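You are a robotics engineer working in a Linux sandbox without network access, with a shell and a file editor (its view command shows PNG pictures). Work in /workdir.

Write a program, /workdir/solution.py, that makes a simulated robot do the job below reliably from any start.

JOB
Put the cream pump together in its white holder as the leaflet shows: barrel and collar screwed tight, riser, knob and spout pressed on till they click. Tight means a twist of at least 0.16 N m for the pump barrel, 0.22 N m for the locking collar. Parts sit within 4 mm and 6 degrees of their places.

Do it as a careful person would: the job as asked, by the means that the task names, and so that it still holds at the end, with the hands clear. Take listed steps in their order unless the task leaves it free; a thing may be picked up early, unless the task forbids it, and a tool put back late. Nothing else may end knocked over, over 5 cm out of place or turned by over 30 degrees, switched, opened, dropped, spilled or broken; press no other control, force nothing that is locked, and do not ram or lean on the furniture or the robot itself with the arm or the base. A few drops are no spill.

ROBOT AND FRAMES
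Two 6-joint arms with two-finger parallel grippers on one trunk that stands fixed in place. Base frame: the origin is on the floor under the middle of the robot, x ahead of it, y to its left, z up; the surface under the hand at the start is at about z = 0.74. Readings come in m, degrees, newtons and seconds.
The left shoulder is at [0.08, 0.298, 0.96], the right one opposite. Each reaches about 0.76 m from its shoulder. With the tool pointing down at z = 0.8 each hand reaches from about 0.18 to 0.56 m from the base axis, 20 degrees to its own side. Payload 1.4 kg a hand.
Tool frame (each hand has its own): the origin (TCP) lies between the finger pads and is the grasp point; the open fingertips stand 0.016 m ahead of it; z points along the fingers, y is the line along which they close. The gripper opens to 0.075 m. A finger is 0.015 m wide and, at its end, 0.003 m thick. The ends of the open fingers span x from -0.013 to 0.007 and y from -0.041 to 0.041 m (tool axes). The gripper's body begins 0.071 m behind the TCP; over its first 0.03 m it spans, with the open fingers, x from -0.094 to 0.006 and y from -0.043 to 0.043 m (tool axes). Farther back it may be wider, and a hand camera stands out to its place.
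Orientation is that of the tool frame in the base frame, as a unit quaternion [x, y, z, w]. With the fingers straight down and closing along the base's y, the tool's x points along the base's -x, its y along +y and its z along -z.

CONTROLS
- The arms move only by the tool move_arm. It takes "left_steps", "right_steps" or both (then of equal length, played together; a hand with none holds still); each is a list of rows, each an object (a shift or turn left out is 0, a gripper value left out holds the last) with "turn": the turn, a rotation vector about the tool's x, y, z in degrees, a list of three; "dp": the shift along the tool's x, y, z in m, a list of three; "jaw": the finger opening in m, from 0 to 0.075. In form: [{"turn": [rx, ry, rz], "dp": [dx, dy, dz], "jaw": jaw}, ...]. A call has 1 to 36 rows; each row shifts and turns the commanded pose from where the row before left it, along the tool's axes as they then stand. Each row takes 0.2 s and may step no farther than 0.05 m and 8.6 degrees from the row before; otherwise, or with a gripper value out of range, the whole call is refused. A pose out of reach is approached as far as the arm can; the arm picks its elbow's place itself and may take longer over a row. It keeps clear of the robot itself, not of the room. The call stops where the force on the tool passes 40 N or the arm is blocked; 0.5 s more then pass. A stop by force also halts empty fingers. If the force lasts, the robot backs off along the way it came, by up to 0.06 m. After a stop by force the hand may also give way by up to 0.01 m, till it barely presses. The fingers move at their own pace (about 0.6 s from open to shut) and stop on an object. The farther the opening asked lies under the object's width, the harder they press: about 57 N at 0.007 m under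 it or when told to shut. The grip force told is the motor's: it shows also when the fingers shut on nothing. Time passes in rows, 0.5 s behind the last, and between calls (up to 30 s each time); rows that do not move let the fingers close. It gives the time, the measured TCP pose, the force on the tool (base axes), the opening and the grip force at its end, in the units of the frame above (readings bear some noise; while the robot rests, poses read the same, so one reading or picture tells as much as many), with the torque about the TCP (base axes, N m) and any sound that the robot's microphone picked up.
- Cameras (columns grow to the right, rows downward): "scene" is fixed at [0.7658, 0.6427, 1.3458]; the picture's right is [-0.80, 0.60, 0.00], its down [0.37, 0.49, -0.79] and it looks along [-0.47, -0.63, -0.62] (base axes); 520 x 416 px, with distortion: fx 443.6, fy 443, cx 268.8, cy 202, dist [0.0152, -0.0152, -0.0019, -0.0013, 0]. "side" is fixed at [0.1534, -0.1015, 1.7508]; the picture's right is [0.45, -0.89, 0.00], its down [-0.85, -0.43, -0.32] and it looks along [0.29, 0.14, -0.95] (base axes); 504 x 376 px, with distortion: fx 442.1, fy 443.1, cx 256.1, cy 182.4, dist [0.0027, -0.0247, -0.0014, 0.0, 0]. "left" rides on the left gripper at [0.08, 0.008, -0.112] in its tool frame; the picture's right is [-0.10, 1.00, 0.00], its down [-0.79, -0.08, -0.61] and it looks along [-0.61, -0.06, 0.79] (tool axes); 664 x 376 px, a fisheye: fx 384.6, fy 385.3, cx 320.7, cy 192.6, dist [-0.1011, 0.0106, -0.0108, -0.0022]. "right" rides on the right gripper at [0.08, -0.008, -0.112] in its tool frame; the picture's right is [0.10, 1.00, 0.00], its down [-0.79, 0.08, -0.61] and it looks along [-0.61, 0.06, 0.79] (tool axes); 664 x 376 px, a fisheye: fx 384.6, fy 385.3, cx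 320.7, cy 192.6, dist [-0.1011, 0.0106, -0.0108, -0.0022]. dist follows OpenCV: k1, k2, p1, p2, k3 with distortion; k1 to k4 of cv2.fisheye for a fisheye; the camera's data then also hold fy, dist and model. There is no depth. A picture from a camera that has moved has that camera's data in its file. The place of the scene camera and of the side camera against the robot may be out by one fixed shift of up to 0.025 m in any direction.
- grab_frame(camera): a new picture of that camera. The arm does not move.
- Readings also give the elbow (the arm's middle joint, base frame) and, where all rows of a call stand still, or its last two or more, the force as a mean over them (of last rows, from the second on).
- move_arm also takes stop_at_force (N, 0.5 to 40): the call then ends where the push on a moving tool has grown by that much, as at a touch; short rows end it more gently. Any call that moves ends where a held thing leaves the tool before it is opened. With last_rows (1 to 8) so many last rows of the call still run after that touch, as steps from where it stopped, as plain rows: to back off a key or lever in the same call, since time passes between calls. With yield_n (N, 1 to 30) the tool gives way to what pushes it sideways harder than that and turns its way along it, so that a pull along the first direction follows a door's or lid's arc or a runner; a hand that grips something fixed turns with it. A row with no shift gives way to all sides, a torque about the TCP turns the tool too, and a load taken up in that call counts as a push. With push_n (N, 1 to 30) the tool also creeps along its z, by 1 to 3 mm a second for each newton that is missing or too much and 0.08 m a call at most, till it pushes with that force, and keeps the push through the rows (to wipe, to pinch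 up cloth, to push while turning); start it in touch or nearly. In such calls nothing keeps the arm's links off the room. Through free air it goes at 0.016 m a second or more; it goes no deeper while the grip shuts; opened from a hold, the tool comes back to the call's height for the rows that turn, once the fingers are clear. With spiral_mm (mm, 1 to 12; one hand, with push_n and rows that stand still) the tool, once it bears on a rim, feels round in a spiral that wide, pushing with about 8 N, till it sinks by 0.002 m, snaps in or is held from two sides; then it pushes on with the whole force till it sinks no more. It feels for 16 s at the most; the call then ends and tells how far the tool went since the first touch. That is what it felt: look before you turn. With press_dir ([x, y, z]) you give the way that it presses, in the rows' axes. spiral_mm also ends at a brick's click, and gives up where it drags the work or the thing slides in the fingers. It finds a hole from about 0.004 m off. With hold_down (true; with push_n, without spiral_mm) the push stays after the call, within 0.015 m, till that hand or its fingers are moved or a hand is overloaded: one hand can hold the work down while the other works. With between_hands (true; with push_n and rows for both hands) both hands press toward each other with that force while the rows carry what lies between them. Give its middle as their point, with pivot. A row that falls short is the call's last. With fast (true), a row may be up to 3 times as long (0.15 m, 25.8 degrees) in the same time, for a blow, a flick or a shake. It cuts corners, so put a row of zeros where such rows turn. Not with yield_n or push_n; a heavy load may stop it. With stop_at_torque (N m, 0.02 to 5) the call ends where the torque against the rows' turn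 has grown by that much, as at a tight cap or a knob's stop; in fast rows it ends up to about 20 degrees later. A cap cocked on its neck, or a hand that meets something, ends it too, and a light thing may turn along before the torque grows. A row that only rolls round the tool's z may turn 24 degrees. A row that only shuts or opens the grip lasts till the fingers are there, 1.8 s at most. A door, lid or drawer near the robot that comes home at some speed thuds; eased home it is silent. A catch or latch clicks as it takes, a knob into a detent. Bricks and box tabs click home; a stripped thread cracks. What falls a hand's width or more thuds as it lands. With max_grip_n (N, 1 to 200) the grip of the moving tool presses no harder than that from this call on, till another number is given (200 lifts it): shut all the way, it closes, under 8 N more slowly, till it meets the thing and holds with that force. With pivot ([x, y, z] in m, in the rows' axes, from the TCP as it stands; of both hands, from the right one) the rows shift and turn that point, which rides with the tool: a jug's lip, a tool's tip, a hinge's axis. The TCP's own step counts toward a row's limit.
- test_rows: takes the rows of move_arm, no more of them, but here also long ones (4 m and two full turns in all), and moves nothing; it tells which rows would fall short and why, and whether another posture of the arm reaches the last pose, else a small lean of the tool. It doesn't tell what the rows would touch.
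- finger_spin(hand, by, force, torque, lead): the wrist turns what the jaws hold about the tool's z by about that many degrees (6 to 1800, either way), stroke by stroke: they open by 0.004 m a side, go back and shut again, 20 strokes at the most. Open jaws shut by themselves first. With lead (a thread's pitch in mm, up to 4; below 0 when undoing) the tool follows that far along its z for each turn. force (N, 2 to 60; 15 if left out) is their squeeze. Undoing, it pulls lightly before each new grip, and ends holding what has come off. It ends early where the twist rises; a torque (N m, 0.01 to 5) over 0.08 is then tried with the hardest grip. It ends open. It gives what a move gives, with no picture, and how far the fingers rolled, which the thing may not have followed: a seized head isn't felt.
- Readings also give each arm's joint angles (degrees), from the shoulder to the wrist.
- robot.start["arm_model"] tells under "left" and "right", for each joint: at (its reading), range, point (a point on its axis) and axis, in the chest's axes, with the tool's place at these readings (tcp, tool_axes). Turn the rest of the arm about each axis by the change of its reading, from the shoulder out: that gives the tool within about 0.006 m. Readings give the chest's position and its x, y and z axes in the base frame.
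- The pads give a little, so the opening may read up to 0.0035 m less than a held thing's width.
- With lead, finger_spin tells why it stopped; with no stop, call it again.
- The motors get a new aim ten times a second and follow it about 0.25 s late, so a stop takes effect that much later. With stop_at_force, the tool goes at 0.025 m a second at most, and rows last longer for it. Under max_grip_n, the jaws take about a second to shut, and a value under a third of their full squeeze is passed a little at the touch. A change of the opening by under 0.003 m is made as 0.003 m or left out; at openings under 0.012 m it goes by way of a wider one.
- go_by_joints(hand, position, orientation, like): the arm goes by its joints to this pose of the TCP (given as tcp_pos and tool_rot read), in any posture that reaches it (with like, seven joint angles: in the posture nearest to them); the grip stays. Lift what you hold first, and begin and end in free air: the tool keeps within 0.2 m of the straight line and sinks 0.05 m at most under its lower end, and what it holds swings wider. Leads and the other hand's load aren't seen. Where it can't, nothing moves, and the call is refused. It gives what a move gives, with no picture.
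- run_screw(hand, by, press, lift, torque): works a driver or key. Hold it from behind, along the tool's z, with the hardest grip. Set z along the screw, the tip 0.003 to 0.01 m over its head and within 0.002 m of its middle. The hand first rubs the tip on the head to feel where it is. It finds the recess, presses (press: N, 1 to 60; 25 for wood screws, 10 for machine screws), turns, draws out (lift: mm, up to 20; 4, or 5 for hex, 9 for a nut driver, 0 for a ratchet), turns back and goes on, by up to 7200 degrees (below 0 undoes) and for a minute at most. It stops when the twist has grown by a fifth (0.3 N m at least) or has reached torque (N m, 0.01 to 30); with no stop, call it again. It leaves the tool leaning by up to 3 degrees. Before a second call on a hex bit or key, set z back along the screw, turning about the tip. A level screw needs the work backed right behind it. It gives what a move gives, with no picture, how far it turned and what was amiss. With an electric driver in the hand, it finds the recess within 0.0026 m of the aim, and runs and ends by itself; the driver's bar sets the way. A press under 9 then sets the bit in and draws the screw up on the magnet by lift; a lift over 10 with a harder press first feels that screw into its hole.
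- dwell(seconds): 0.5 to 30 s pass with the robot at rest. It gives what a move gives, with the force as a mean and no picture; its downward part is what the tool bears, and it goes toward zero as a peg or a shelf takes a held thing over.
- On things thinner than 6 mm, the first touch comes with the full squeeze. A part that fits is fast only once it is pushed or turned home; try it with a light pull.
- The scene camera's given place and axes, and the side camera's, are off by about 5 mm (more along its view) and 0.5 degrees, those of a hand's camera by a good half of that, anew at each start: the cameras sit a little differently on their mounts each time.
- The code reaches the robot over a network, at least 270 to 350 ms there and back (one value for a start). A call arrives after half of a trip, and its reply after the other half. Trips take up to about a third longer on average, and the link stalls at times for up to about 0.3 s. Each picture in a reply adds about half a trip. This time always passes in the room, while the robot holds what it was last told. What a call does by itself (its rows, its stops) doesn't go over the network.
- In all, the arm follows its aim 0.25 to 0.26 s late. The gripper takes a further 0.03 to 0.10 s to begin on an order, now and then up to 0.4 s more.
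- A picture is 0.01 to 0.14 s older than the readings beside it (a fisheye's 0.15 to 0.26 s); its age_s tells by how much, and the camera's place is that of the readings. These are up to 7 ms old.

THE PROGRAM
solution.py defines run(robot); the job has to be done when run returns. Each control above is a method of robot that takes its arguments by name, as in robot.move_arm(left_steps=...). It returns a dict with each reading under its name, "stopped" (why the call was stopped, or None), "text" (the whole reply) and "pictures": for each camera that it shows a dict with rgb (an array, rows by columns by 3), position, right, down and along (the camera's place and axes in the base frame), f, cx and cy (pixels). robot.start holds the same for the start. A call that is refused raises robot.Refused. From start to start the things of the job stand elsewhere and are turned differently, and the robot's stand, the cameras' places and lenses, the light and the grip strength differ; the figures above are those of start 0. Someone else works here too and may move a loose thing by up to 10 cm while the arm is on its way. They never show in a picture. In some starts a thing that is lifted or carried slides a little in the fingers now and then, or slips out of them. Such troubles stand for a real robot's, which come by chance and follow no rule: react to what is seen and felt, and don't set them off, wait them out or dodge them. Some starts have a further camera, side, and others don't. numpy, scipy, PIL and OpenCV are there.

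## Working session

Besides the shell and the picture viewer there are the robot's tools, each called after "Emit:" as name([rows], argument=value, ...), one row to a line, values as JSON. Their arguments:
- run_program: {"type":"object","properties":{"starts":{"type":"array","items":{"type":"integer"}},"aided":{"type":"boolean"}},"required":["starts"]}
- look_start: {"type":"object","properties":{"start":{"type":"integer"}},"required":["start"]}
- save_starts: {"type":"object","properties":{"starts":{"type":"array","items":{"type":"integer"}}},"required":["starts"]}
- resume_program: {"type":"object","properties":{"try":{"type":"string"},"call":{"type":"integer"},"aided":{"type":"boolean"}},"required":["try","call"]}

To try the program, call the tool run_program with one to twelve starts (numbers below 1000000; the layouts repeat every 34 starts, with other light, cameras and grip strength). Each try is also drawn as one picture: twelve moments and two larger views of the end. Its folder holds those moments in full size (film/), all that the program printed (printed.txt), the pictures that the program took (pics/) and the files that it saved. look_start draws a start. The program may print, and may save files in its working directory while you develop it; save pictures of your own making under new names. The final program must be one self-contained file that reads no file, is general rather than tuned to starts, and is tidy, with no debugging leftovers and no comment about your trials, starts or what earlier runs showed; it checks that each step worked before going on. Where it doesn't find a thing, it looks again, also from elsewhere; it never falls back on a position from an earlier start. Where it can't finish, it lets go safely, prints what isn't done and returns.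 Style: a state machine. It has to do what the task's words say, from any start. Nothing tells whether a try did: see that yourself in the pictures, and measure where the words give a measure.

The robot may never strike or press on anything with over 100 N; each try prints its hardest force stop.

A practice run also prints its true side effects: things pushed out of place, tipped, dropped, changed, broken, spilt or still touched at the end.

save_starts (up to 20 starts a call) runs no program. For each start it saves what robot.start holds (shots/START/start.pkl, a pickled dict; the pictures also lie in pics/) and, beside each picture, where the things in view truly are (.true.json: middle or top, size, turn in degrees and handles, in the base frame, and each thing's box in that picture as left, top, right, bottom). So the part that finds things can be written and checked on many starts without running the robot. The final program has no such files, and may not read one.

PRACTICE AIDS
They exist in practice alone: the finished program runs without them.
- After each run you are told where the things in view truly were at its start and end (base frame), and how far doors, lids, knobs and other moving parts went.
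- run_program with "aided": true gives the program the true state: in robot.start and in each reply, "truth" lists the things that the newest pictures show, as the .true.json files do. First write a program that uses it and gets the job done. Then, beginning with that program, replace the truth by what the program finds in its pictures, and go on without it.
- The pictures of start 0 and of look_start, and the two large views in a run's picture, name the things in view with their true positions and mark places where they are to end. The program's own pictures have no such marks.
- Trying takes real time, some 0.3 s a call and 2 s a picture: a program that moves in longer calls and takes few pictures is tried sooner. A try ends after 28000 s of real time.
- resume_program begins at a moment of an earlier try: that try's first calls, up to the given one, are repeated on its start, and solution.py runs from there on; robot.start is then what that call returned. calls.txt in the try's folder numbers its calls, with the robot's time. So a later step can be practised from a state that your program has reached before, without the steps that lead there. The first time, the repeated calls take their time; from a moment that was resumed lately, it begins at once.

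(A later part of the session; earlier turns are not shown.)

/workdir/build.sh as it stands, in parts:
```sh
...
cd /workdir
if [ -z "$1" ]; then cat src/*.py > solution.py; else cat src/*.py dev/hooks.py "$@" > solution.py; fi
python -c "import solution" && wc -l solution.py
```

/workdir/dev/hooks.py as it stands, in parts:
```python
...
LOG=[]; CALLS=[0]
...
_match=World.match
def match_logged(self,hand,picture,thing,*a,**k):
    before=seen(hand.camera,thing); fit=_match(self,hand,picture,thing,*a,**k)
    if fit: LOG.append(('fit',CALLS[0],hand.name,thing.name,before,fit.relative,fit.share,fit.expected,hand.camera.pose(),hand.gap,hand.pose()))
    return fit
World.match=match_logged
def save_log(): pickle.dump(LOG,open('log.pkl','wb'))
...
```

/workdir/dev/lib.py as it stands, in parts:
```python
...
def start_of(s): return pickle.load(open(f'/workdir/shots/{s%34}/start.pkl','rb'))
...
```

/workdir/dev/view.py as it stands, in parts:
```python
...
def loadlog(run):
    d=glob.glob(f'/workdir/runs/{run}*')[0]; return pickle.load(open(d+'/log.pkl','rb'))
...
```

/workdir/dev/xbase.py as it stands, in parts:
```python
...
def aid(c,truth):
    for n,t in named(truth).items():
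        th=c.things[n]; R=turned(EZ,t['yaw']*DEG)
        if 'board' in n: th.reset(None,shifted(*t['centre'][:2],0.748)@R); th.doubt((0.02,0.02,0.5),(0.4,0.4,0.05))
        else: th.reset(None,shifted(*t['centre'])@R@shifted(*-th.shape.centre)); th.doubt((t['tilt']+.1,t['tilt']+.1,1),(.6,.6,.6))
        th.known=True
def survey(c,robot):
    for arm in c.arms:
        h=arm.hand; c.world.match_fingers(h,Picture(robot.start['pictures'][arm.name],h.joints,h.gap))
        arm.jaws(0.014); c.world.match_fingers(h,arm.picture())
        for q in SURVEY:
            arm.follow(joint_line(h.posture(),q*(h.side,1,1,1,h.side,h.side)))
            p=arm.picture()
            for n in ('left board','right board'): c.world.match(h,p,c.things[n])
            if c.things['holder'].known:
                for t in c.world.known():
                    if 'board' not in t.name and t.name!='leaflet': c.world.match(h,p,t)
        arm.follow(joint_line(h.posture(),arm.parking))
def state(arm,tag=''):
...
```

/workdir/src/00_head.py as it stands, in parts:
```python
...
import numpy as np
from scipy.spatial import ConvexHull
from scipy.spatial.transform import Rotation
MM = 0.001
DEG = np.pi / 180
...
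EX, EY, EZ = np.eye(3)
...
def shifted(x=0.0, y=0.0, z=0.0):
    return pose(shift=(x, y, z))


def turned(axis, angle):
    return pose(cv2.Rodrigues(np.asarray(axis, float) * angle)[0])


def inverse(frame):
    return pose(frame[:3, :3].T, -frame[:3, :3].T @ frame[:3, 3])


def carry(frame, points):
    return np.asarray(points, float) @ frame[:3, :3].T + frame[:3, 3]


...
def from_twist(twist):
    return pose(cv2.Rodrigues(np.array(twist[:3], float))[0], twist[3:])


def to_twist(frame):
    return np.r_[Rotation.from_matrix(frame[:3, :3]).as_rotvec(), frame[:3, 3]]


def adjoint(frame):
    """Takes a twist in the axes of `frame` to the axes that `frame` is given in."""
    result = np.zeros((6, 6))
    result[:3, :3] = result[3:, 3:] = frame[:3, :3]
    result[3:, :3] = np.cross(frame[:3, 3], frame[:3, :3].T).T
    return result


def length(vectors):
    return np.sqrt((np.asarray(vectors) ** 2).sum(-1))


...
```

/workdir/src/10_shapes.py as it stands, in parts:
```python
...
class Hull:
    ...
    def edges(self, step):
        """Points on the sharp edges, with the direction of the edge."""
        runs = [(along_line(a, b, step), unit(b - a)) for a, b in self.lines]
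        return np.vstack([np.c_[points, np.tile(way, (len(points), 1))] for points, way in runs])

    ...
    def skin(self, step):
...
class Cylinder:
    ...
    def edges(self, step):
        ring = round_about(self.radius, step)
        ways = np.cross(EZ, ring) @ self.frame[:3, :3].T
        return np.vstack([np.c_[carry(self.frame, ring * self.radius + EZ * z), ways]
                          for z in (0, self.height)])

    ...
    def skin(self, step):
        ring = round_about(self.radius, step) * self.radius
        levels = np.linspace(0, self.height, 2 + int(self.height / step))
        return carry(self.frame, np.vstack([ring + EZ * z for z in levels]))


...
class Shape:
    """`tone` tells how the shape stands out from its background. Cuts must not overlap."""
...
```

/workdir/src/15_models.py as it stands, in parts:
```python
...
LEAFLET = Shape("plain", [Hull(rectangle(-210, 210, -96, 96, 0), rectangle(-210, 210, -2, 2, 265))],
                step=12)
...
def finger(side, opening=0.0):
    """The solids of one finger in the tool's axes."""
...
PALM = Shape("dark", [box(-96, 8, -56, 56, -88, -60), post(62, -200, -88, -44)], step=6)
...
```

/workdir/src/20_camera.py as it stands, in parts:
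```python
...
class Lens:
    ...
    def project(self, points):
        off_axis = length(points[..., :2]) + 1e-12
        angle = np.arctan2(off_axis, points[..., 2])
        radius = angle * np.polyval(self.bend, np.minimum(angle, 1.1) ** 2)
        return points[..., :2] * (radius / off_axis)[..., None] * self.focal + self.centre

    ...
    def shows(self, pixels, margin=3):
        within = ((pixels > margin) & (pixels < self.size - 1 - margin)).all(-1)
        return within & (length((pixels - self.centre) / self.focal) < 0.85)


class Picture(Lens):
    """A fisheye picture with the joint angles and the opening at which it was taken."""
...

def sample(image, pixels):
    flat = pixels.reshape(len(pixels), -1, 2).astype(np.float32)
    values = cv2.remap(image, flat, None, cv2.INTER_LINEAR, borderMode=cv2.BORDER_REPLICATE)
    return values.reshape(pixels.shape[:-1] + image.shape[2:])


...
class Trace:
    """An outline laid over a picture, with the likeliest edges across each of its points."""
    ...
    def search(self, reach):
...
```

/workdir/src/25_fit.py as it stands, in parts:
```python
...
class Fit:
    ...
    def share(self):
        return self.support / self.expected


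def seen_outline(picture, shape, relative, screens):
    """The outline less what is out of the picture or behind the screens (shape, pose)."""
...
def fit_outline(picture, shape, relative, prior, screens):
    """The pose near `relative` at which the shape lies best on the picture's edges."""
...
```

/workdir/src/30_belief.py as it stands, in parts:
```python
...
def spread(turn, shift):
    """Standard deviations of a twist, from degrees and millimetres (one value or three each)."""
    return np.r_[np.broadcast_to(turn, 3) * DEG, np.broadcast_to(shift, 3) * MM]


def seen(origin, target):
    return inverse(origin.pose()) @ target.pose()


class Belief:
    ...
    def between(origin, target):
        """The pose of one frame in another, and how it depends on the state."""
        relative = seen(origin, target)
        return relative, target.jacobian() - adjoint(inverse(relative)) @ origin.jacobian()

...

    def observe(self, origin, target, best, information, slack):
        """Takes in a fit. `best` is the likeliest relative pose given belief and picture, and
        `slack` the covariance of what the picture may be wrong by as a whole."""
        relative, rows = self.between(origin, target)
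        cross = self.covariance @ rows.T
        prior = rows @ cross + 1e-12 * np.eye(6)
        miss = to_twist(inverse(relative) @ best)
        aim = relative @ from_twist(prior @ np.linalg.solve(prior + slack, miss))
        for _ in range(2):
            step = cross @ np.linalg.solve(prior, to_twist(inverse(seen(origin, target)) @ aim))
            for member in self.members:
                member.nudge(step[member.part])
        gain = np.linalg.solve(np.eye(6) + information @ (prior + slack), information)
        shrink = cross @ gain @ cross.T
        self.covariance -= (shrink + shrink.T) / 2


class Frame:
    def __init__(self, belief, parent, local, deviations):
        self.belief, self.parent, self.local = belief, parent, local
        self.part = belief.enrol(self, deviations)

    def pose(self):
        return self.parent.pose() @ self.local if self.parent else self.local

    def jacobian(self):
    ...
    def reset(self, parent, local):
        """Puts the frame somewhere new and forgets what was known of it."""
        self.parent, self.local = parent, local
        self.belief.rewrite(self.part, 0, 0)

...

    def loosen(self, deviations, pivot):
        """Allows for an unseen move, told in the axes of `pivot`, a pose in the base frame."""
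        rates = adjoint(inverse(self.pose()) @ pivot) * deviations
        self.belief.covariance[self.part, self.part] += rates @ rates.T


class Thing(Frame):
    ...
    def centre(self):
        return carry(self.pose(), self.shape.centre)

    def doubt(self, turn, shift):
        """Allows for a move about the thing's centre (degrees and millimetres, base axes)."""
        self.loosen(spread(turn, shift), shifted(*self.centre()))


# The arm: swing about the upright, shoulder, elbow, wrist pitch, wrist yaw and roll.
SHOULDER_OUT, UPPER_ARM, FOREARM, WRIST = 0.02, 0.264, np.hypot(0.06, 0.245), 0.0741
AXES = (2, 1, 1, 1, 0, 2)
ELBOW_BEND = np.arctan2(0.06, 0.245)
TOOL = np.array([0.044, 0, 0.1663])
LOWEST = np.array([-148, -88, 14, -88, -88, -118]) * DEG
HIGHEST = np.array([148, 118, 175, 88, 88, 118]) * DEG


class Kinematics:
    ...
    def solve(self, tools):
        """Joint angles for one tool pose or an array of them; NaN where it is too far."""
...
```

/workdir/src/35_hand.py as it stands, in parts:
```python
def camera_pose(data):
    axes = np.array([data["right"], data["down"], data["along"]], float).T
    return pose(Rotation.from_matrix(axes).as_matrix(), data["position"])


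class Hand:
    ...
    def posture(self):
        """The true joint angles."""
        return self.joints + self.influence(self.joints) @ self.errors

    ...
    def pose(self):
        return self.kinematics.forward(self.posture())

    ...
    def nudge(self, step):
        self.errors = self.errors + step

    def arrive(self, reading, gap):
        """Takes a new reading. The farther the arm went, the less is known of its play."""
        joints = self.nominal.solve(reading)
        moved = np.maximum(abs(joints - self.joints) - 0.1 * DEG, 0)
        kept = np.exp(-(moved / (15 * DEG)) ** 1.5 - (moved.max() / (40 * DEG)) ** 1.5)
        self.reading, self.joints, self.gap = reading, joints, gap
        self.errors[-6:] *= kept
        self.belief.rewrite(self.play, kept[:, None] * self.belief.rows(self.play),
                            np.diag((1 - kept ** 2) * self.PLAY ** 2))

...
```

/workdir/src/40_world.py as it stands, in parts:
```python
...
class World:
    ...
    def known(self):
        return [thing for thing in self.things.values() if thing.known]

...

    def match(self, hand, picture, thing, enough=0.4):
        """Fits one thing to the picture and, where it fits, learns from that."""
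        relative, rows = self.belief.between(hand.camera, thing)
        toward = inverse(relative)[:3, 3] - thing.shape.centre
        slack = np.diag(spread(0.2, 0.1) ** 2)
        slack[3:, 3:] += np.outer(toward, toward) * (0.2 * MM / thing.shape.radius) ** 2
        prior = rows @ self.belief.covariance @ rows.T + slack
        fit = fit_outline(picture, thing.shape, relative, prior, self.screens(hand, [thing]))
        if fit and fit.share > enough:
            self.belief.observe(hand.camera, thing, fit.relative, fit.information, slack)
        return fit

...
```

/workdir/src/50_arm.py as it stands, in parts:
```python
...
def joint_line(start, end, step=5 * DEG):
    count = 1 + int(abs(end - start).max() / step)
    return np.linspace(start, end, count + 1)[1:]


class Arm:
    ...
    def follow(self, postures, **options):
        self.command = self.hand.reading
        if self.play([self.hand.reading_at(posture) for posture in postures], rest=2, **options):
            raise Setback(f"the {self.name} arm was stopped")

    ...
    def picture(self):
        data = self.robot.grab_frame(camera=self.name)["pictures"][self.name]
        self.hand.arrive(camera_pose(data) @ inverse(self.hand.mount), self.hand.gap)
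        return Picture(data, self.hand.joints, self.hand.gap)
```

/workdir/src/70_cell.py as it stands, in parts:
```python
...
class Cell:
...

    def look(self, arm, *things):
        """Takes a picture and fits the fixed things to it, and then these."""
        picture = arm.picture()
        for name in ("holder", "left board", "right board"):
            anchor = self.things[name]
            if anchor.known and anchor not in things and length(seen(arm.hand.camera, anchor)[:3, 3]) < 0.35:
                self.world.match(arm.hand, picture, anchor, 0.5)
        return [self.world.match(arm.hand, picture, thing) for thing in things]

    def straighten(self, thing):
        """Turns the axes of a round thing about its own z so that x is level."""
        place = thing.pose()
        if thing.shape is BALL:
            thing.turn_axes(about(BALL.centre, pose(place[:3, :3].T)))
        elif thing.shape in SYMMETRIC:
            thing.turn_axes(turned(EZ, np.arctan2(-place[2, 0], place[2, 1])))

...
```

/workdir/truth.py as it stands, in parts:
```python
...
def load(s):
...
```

View /workdir/tmp/a.png

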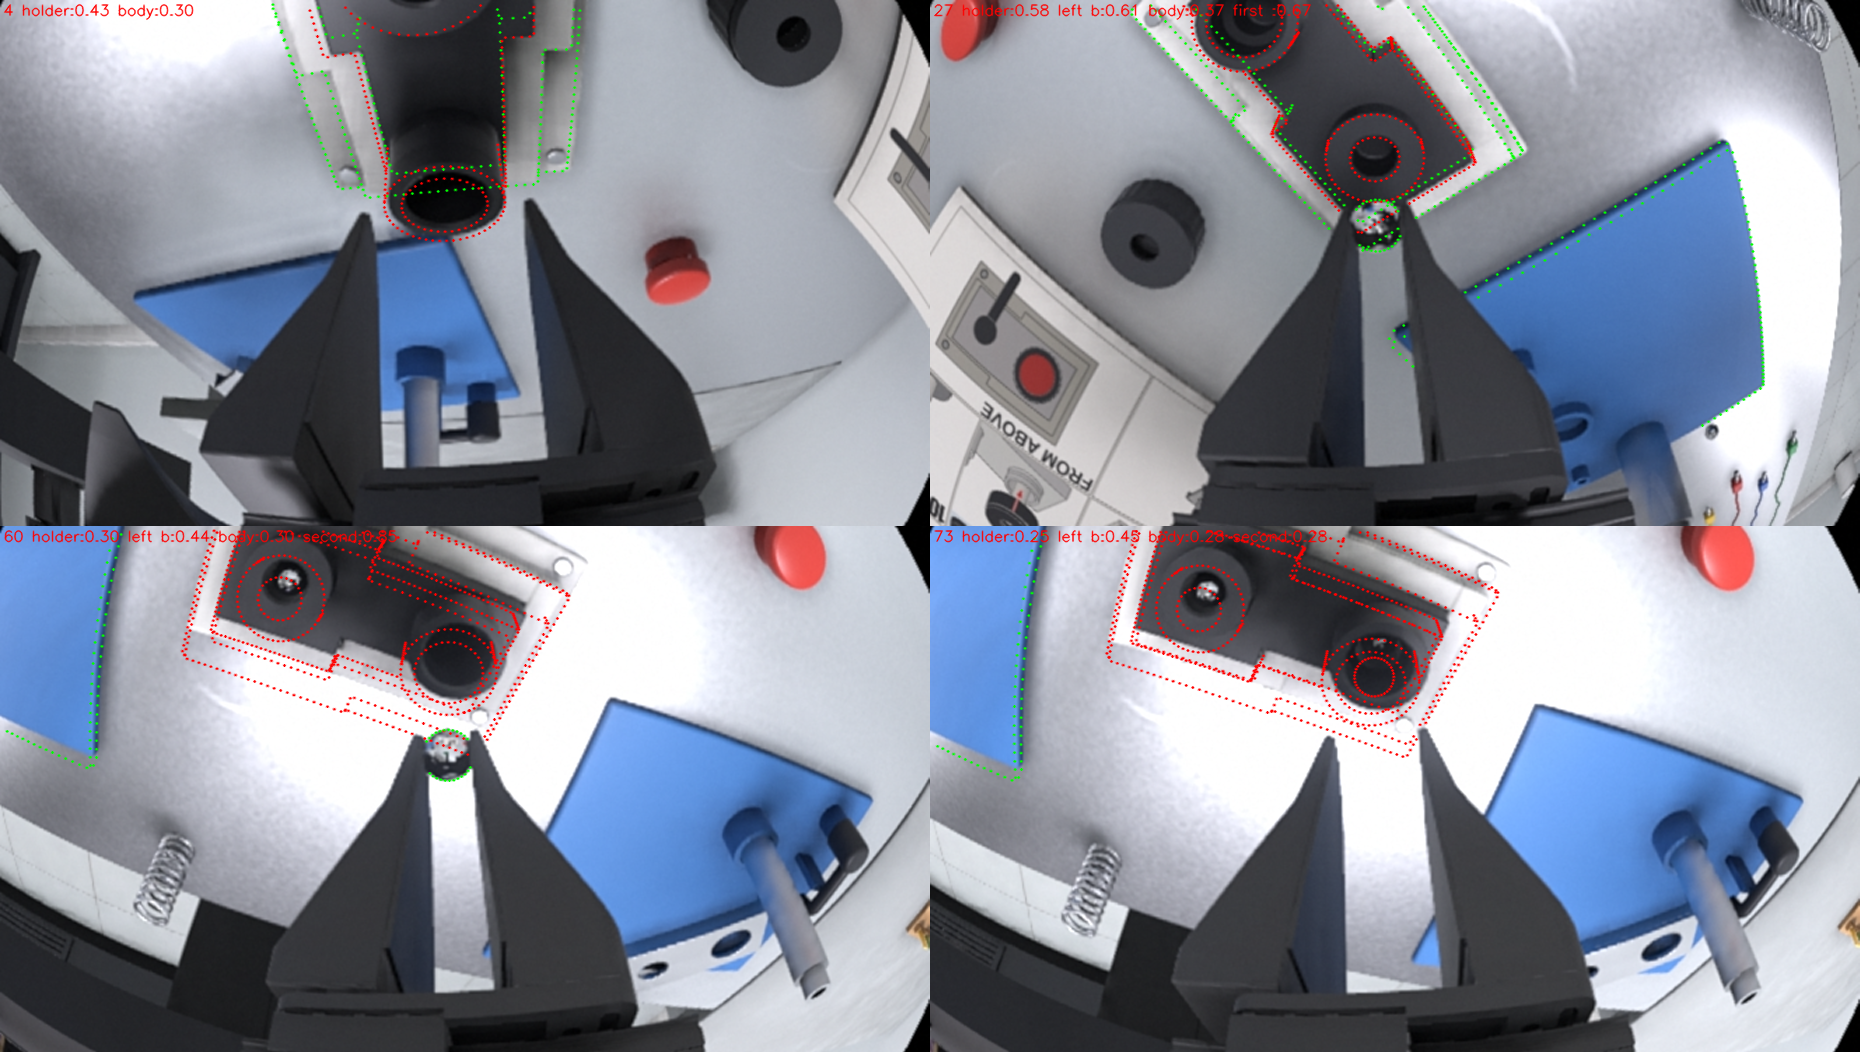

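```bash
cd /workdir
python - <<'E'
s=open('src/25_fit.py').read()
a=s.index('DRAWS =')
s=s[:a]+'''def trace_of(picture, shape, relative, screens):
    return Trace(picture, shape, seen_outline(picture, shape, relative, screens), relative)


def fit_outlines(picture, guesses, prior):
    """The poses at which some shapes lie best on the picture's edges. Each guess is a shape, its
    pose and its screens, and `prior` is the joint covariance of the poses' twists."""
    stiffness, root = np.linalg.inv(prior), np.linalg.cholesky(prior)
    parts = [slice(6 * index, 6 * index + 6) for index in range(len(guesses))]
    draws = np.random.default_rng(0).normal(size=(150, len(prior)))
    draws[0], twist = 0, np.zeros(len(prior))
    for stage in range(3):
        traces = [trace_of(picture, shape, relative @ from_twist(twist[part]), screens)
                  for (shape, relative, screens), part in zip(guesses, parts)]
        doubt = np.concatenate([length(trace.jacobian @ root[part]) for trace, part in zip(traces, parts)])
        reach = np.clip(2.5 * np.percentile(doubt, 80) / 4 ** stage, 3, 45) if len(doubt) else 3
        for trace in traces:
            trace.search(reach)
        steps = draws[:int(reach * 5) - 14] @ root.T / 4 ** stage
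        for blur in np.geomspace(max(1.2, reach / 7), 0.7, 6 if len(steps) > 1 else 3):
            information, pull = np.zeros((len(steps), *prior.shape)), np.zeros(steps.shape)
            for trace, part in zip(traces, parts):
                information[:, part, part], pull[:, part] = trace.pull(steps[:, part], blur)
            steps = np.linalg.solve(information + stiffness, (pull - stiffness @ twist)[..., None])[..., 0]
        support = np.array([trace.support(steps[:, part]) for trace, part in zip(traces, parts)])
        best = np.argmax(support.sum(0) - 0.5 * (((twist + steps) @ stiffness) * (twist + steps)).sum(1))
        for part in parts:
            twist[part] = to_twist(from_twist(twist[part]) @ from_twist(steps[best, part]))
        if reach == 3:
            break
    return [Fit(guess[1] @ from_twist(twist[part]), information[best, part, part], found, trace.weights.sum())
            for guess, part, found, trace in zip(guesses, parts, support[:, best], traces)]


def slack_of(shape, relative):
    """What the fit of a shape may be wrong by as a whole, as its model isn't exact."""
    toward = inverse(relative)[:3, 3] - shape.centre
    slack = np.diag(spread(0.25, 0.15) ** 2)
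    slack[3:, 3:] += np.outer(toward, toward) * (0.25 * MM / shape.radius) ** 2
    return slack


'''
s=s.replace("return self.support / self.expected","return self.support / (self.expected + 0.5)")
open('src/25_fit.py','w').write(s)
s=open('src/30_belief.py').read()
a=s.index('    def observe('); b=s.index('class Frame:')
s=s[:a]+'''    def observe(self, origin, targets, fits, slack, wobble):
        """Takes in fits of the targets' poses. `slack` is the covariance of what the fits may be
        wrong by, and `wobble` one of the state that is added if they come as a surprise."""
        information = block_diag(*(fit.information for fit in fits))
        rows = np.vstack([self.between(origin, target)[1] for target in targets])

        def misses():
            return np.concatenate([to_twist(inverse(seen(origin, target)) @ fit.relative)
                                   for target, fit in zip(targets, fits)])

        for scale in (0, 1, 4, 16):
            cross = (self.covariance + scale * wobble) @ rows.T
            gain = np.linalg.solve(np.eye(len(rows)) + information @ (rows @ cross + slack), information)
            if misses() @ gain @ misses() < 10 + 1.5 * len(rows):
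                break
        moved = np.zeros(len(cross))
        for _ in range(2):
            step = cross @ gain @ (misses() + rows @ moved) - moved
            moved += step
            for member in self.members:
                member.nudge(step[member.part])
        shrink = cross @ gain @ cross.T
        self.covariance += scale * wobble - (shrink + shrink.T) / 2


'''+s[b:]
s=s.replace('''    def loosen(self, deviations, pivot):
        """Allows for an unseen move, told in the axes of `pivot`, a pose in the base frame."""
        rates = adjoint(inverse(self.pose()) @ pivot) * deviations
        self.belief.covariance[self.part, self.part] += rates @ rates.T
''','''    def unseen_move(self, deviations, pivot):
        """The covariance of a move told in the axes of `pivot`, a pose in the base frame."""
        rates = self.belief.rows(self.part).T @ adjoint(inverse(self.pose()) @ pivot) * deviations
        return rates @ rates.T

    def loosen(self, deviations, pivot):
        self.belief.covariance += self.unseen_move(deviations, pivot)
''')
s=s.replace('''        self.loosen(spread(turn, shift), shifted(*self.centre()))
''','''        self.loosen(spread(turn, shift), shifted(*self.centre()))

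    def held(self):
        return isinstance(self.parent, Hand)

    def wobble(self):
        """A small move that may have come about unseen."""
        if self.held():
            return self.unseen_move(spread((0.5, 1.5, 0.5), (0.7, 0.1, 0.7)), self.parent.pose())
        return self.unseen_move(spread((0.3, 0.3, 1), (1, 1, 0.3)), shifted(*self.centre()))
''')
open('src/30_belief.py','w').write(s)
s=open('src/35_hand.py').read()
s=s.replace('''    def arrive(self''','''    def wobble(self):
        rates = self.belief.rows(self.play).T * self.PLAY
        return rates @ rates.T

    def arrive(self''')
open('src/35_hand.py','w').write(s)
s=open('src/00_head.py').read()
s=s.replace("from scipy.spatial import ConvexHull","from scipy.linalg import block_diag\nfrom scipy.spatial import ConvexHull")
open('src/00_head.py','w').write(s)
s=open('src/20_camera.py').read()
s=s.replace('''def sample(image, pixels):
''','''def sample(image, pixels):
    if not len(pixels):
        return np.zeros(pixels.shape[:-1] + image.shape[2:], image.dtype)
''')
open('src/20_camera.py','w').write(s)
s=open('src/40_world.py').read()
a=s.index('    def match(')
s=s[:a]+'''    def in_view(self, hand, thing, within):
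        points = carry(seen(hand.camera, thing), thing.shape.skin[::7])
        return (hand.lens.shows(hand.lens.project(points)) & (length(points) < within)).mean() > 0.1

    def match(self, hand, picture, things, wobble):
        """Fits some things to the picture together, and learns from those that fit."""
        guesses = [(thing.shape, seen(hand.camera, thing), self.screens(hand, [thing])) for thing in things]
        rows = np.vstack([self.belief.between(hand.camera, thing)[1] for thing in things])
        slacks = [slack_of(shape, relative) for shape, relative, _ in guesses]
        prior = rows @ (self.belief.covariance + 6 * wobble) @ rows.T + block_diag(*slacks)
        fits = fit_outlines(picture, guesses, prior)
        good = [found for found in zip(things, fits, slacks) if found[1].share > 0.42]
        if good:
            self.belief.observe(hand.camera, [found[0] for found in good], [found[1] for found in good],
                                block_diag(*(found[2] for found in good)), wobble)
        return fits

    def learn(self, hand, picture, *things):
        """Places the camera by the things at rest, and then fits each of these."""
        resting = [thing for thing in self.known() if not thing.held() and thing not in things
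                   and thing.shape is not LEAFLET and self.in_view(hand, thing, 0.4)]
        anchors = [thing for thing in resting + list(things) if not thing.held() and thing.shape.tone != "chrome"]
        fits = dict(zip(anchors, self.match(hand, picture, anchors, hand.wobble()))) if anchors else {}
        for thing in things:
            if thing not in fits or fits[thing].share < 0.42:
                wobble = thing.wobble() + (thing.parent.wobble() if thing.held() and thing.parent is not hand else 0)
                fits[thing], = self.match(hand, picture, [thing], wobble)
        return [fits[thing] for thing in things]

    def match_fingers(self, hand, picture):
        """Learns from the fingers in the picture how the camera sits on the hand."""
        jaws = Shape("dark", finger(-1, picture.gap / MM) + finger(1, picture.gap / MM))
        relative, rows = self.belief.between(hand.camera, hand)
        slack = np.diag(spread(0.1, 0.15) ** 2)
        prior = 2 * rows @ self.belief.covariance @ rows.T + slack
        fit, = fit_outlines(picture, [(jaws, relative, [(PALM, relative)])], prior)
        if fit.share > 0.4:
            self.belief.observe(hand.camera, [hand], [fit], slack, 0)
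        return fit


'''
open('src/40_world.py','w').write(s)
s=open('src/70_cell.py').read()
a=s.index('    def look('); b=s.index('    def straighten')
s=s[:a]+'''    def look(self, arm, *things):
        return self.world.learn(arm.hand, arm.picture(), *things)

'''+s[b:]
open('src/70_cell.py','w').write(s)
s=open('dev/hooks.py').read()
a=s.index('def match_logged'); b=s.index('World.match=match_logged')
s=s[:a]+'''def match_logged(self,hand,picture,things,*a,**k):
    before=[seen(hand.camera,t) for t in things]; fits=_match(self,hand,picture,things,*a,**k)
    for t,b,fit in zip(things,before,fits): LOG.append(('fit',CALLS[0],hand.name,t.name,b,fit.relative,fit.share,fit.expected,hand.camera.pose(),hand.gap,hand.pose(),seen(hand.camera,t)))
    return fits
'''+s[b:]
open('dev/hooks.py','w').write(s)
s=open('dev/xbase.py').read()
a=s.index("            p=arm.picture()"); b=s.index("        arm.follow(joint_line(h.posture(),arm.parking))")
s=s[:a]+"            c.look(arm)\n"+s[b:]
open('dev/xbase.py','w').write(s)
s=open('dev/lib.py').read()
s+='''def fit_outline(p,sh,rel,prior,scr):
    f,=fit_outlines(p,[(sh,rel,scr)],prior); return f if f.expected>1 else None
def rel(a,b): return to_twist(inverse(a)@b)/spread(1,1)
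'''
open('dev/lib.py','w').write(s)
E
cat > dev/replay.py <<'E'
"static replay of logged pictures through the current matcher"
from view import *
exec(open('/workdir/dev/hooks.py').read()); exec(open('/workdir/dev/xbase.py').read())
class R0:
    def __init__(s,n): s.start=start_of(n)
def feed(c,L,a,b,tag=0,show=True):
    W=c.world
    for e in L:
        if e[0]!='call' or not a<=e[1]<=b: continue
        CALLS[0]=e[1]+tag; r=e[4]
        if e[2]!='grab_frame':
            for n,h in W.hands.items(): h.arrive(pose(Rotation.from_quat(r[n+'_tool_rot']).as_matrix(),r[n+'_tcp_pos']),r[n+'_finger_gap'])
            continue
        n,d=next(iter(r['pictures'].items()))
        if n not in W.hands: continue
        h=W.hands[n]; h.arrive(camera_pose(d)@inverse(h.mount),h.gap); p=Picture({**d,'rgb':cv2.imdecode(d['rgb'],1)},h.joints,h.gap)
        LOG.append(('call',CALLS[0],*e[2:]))
        if tag==0 and e[1] in (2,22): W.match_fingers(h,p); continue
        t=time.time(); k=len(LOG); W.learn(h,p); F=LOG[k:]
        if F and show:
            m=max(F,key=lambda f:f[6]*f[7]); print(CALLS[0],n[0],'%.1fs'%(time.time()-t),rel(m[4],m[5]).round(1),' '.join('%s %.2f/%.0f'%(f[3][:5],f[6],f[7]) for f in F if f[7]>8))
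def fresh():
    c=Cell(R0(0)); aid(c,load(0)); T=c.things
    T['holder'].reset(None,shifted(0.487,0.001,0.747)@turned(EZ,-90*DEG)); T['holder'].doubt((.02,.02,1),(1.5,1.5,.5)); T['holder'].known=True
    for n,t in T.items():
        if 'board' in n: t.doubt((0,0,.5),(1,1,0))
    for n,h in c.world.hands.items(): c.world.match_fingers(h,Picture(start_of(0)['pictures'][n],h.joints,h.gap))
    return c
if __name__=='__main__':
    c=fresh(); T=c.things; feed(c,loadlog('010'),1,40)
    T['body'].reset(T['holder'],shifted(z=MM)); T['body'].doubt(.3,.4); T['first ball'].known=T['second ball'].known=False
    feed(c,loadlog('015'),1,73,100); print(rel(T['holder'].pose(),T['body'].pose()),T['holder'].pose()[:3,3])
    os.makedirs('/workdir/runs/replay',exist_ok=True); pickle.dump(LOG,open('/workdir/runs/replay/log.pkl','wb'))
E
cd dev && python replay.py
```

```text
4 l 0.2s [ -1.8  -9.3   0.   10.2 -16.4  -5.6] left  0.61/29 body 0.68/52 sprin 0.53/23
6 l 0.2s [-3.4  0.7  0.4 -0.9 -1.4 -7.7] holde 0.64/164 left  0.78/51 sprin 0.60/21 colla 0.72/33
8 l 0.2s [ 1.   0.4 -0.1 -7.5  0.9  2.9] holde 0.67/152 left  0.84/32 sprin 0.37/21 plung 0.60/35
10 l 0.1s [ 0.3  1.5 -0.2 -6.5 -4.4 -8.9] left  0.84/78 body 0.73/53 barre 0.54/69
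13 l 0.1s [ 0.5 -0.1 -0.6 -0.3 -0.8 -5.9] body 0.72/41 barre 0.56/29
15 l 0.2s [ 0.7  0.1  0.1 -0.1 -2.3 -2.1] left  0.81/64 body 0.71/55 barre 0.57/56 plung 0.54/40 colla 0.64/19
17 l 0.1s [-0.2  0.6  0.1 -1.1  1.6  0.3] left  0.72/40 body 0.51/16 barre 0.61/59
19 l 0.1s [-0.3  0.7 -0.3  1.2 -0.5 -1.6] left  0.79/81 body 0.70/77 barre 0.68/41
24 r 0.2s [-2.6  1.3 -2.6 -0.1 -4.3  1.2] right 0.72/60 sprin 0.45/20 cover 0.74/68
26 r 0.2s [-0.5  0.4 -0.1 -5.4 -5.5 -3.1] holde 0.54/155 right 0.76/66 plung 0.63/38 cover 0.76/53 colla 0.68/33 knob 0.58/14
28 r 0.1s [ 0.2  0.5 -0.1  0.3 -0.1  4.1] holde 0.69/150 right 0.72/48
30 r 0.1s [-0.1 -1.3  0.2  0.7 -1.5 -2.6] right 0.82/93 riser 0.75/36 cover 0.82/87 spout 0.55/34
33 r 0.1s [ 0.4  0.2  0.2 -2.7  4.5 -2.3] right 0.75/32 cover 0.72/26 spout 0.66/12
35 r 0.2s [-0.2 -0.  -0.1 -1.5 -1.9  0. ] right 0.75/61 riser 0.63/27 cover 0.80/76 colla 0.61/14 knob 0.76/21 spout 0.57/32
37 r 0.1s [ 0.5 -0.2 -0.   1.4  4.1  2.8] right 0.80/62 cover 0.64/14 spout 0.64/29
39 r 0.1s [ 0.2  0.1  0.6  1.  -2.2  3.6] right 0.79/78 riser 0.56/39 cover 0.77/127 spout 0.60/31
104 l 0.3s [ 0.4  0.6 -0.3  1.3  0.9 -2.4] holde 0.46/89 right 0.46/74 body 0.66/77 riser 0.71/10 cover 0.55/12 colla 0.59/32 knob 0.71/25 spout 0.69/14
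105 r 0.2s [ 0.1 -0.2  0.1  0.7 -5.4  2.1] holde 0.59/120 right 0.53/29 body 0.62/49 cover 0.50/11 colla 0.59/10 knob 0.64/17
108 l 0.2s [ 0.3  0.3 -0.1  0.6 -0.5  1. ] left  0.82/64 barre 0.66/167 sprin 0.58/20
113 l 0.1s [ 0.5 -0.1  0.   0.5  1.6  2. ] left  0.80/33 barre 0.65/146 sprin 0.64/20
118 l 0.1s [ 0.  -0.2  0.1 -1.2 -0.1 -0.6] left  0.79/30 barre 0.61/120
125 l 0.2s [ 0.3 -0.   0.2 -0.7  0.6  1.1] left  0.81/43 barre 0.66/174 sprin 0.60/20
127 l 0.2s [ 0.7  0.7 -0.2 -0.6  0.3 -1.1] holde 0.53/147 left  0.62/71 body 0.65/74 colla 0.65/45
132 l 0.2s [ 0.6  0.5  0.2  0.2 -1.2 -0.9] holde 0.58/142 left  0.60/68 body 0.68/80 colla 0.66/47
140 l 0.2s [ 0.5  0.1 -0.  -0.1  0.5  0.7] holde 0.54/143 left  0.57/73 body 0.71/93 colla 0.67/46
142 l 0.1s [ 0.6  0.   0.1 -1.7  5.5  2.4] left  0.83/31 barre 0.65/128
145 l 0.1s [ 0.1  0.1 -0.2 -0.2  0.2  0.2] left  0.82/30 barre 0.65/98
150 l 0.1s [-0.1 -0.   0.1 -1.1  1.4 -0.4] left  0.82/30 barre 0.70/76
157 l 0.1s [ 0.1  0.1  0.1 -1.3  0.4  1.1] left  0.82/31 barre 0.62/118
160 l 0.3s [ 1.   0.7  0.5 -3.5  7.8  3. ] holde 0.48/132 left  0.65/37 right 0.39/65 body 0.66/83 riser 0.67/45 sprin 0.61/27 cover 0.87/10 knob 0.72/18 spout 0.66/27
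165 l 0.3s [-0.3  0.4  0.1 -0.7  0.2 -0.1] holde 0.50/147 left  0.61/38 right 0.34/62 body 0.65/96 riser 0.70/44 sprin 0.65/27 knob 0.71/19 spout 0.69/27
173 l 0.3s [0.1 0.3 0.3 0.9 1.7 0.7] holde 0.45/137 left  0.63/37 right 0.40/67 body 0.68/85 riser 0.68/43 sprin 0.56/27 cover 0.83/17 knob 0.74/19 spout 0.73/26
[-0.05 -0.14 -0.21  0.81 -0.02  0.42] [0.49 0.   0.75]
```

```bash
cd /workdir && ls && wc -l src/*.py dev/*.py
```

```text
build.sh
dev
kin.py
pics
runs
shots
solution.py
src
start0
tmp
truth.py
up.py
   105 src/00_head.py
   205 src/10_shapes.py
    55 src/15_models.py
   126 src/20_camera.py
    68 src/25_fit.py
   189 src/30_belief.py
    94 src/35_hand.py
    68 src/38_terrain.py
    76 src/40_world.py
   140 src/50_arm.py
   124 src/55_grasp.py
    94 src/70_cell.py
    99 dev/base.py
    54 dev/cal1.py
    40 dev/cal2.py
    21 dev/calm.py
    22 dev/e1.py
    32 dev/e2.py
    27 dev/e3.py
    27 dev/fake.py
    52 dev/free.py
    30 dev/hooks.py
    37 dev/lib.py
    13 dev/plot.py
    31 dev/refine.py
    75 dev/reg.py
    33 dev/replay.py
     4 dev/show.py
    24 dev/t1.py
    18 dev/t10.py
    14 dev/t11.py
    23 dev/t12.py
     5 dev/t13.py
    20 dev/t14.py
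    19 dev/t15.py
    14 dev/t16.py
     8 dev/t17.py
    12 dev/t18.py
    12 dev/t19.py
    19 dev/t2.py
    10 dev/t3.py
    21 dev/t4.py
    36 dev/t5.py
    13 dev/t6.py
    28 dev/t7.py
     8 dev/t8.py
    31 dev/t9.py
    25 dev/util.py
    17 dev/v1.py
    24 dev/view.py
    23 dev/x1.py
    11 dev/x2.py
     6 dev/xb.py
    79 dev/xbase.py
  2461 total
```

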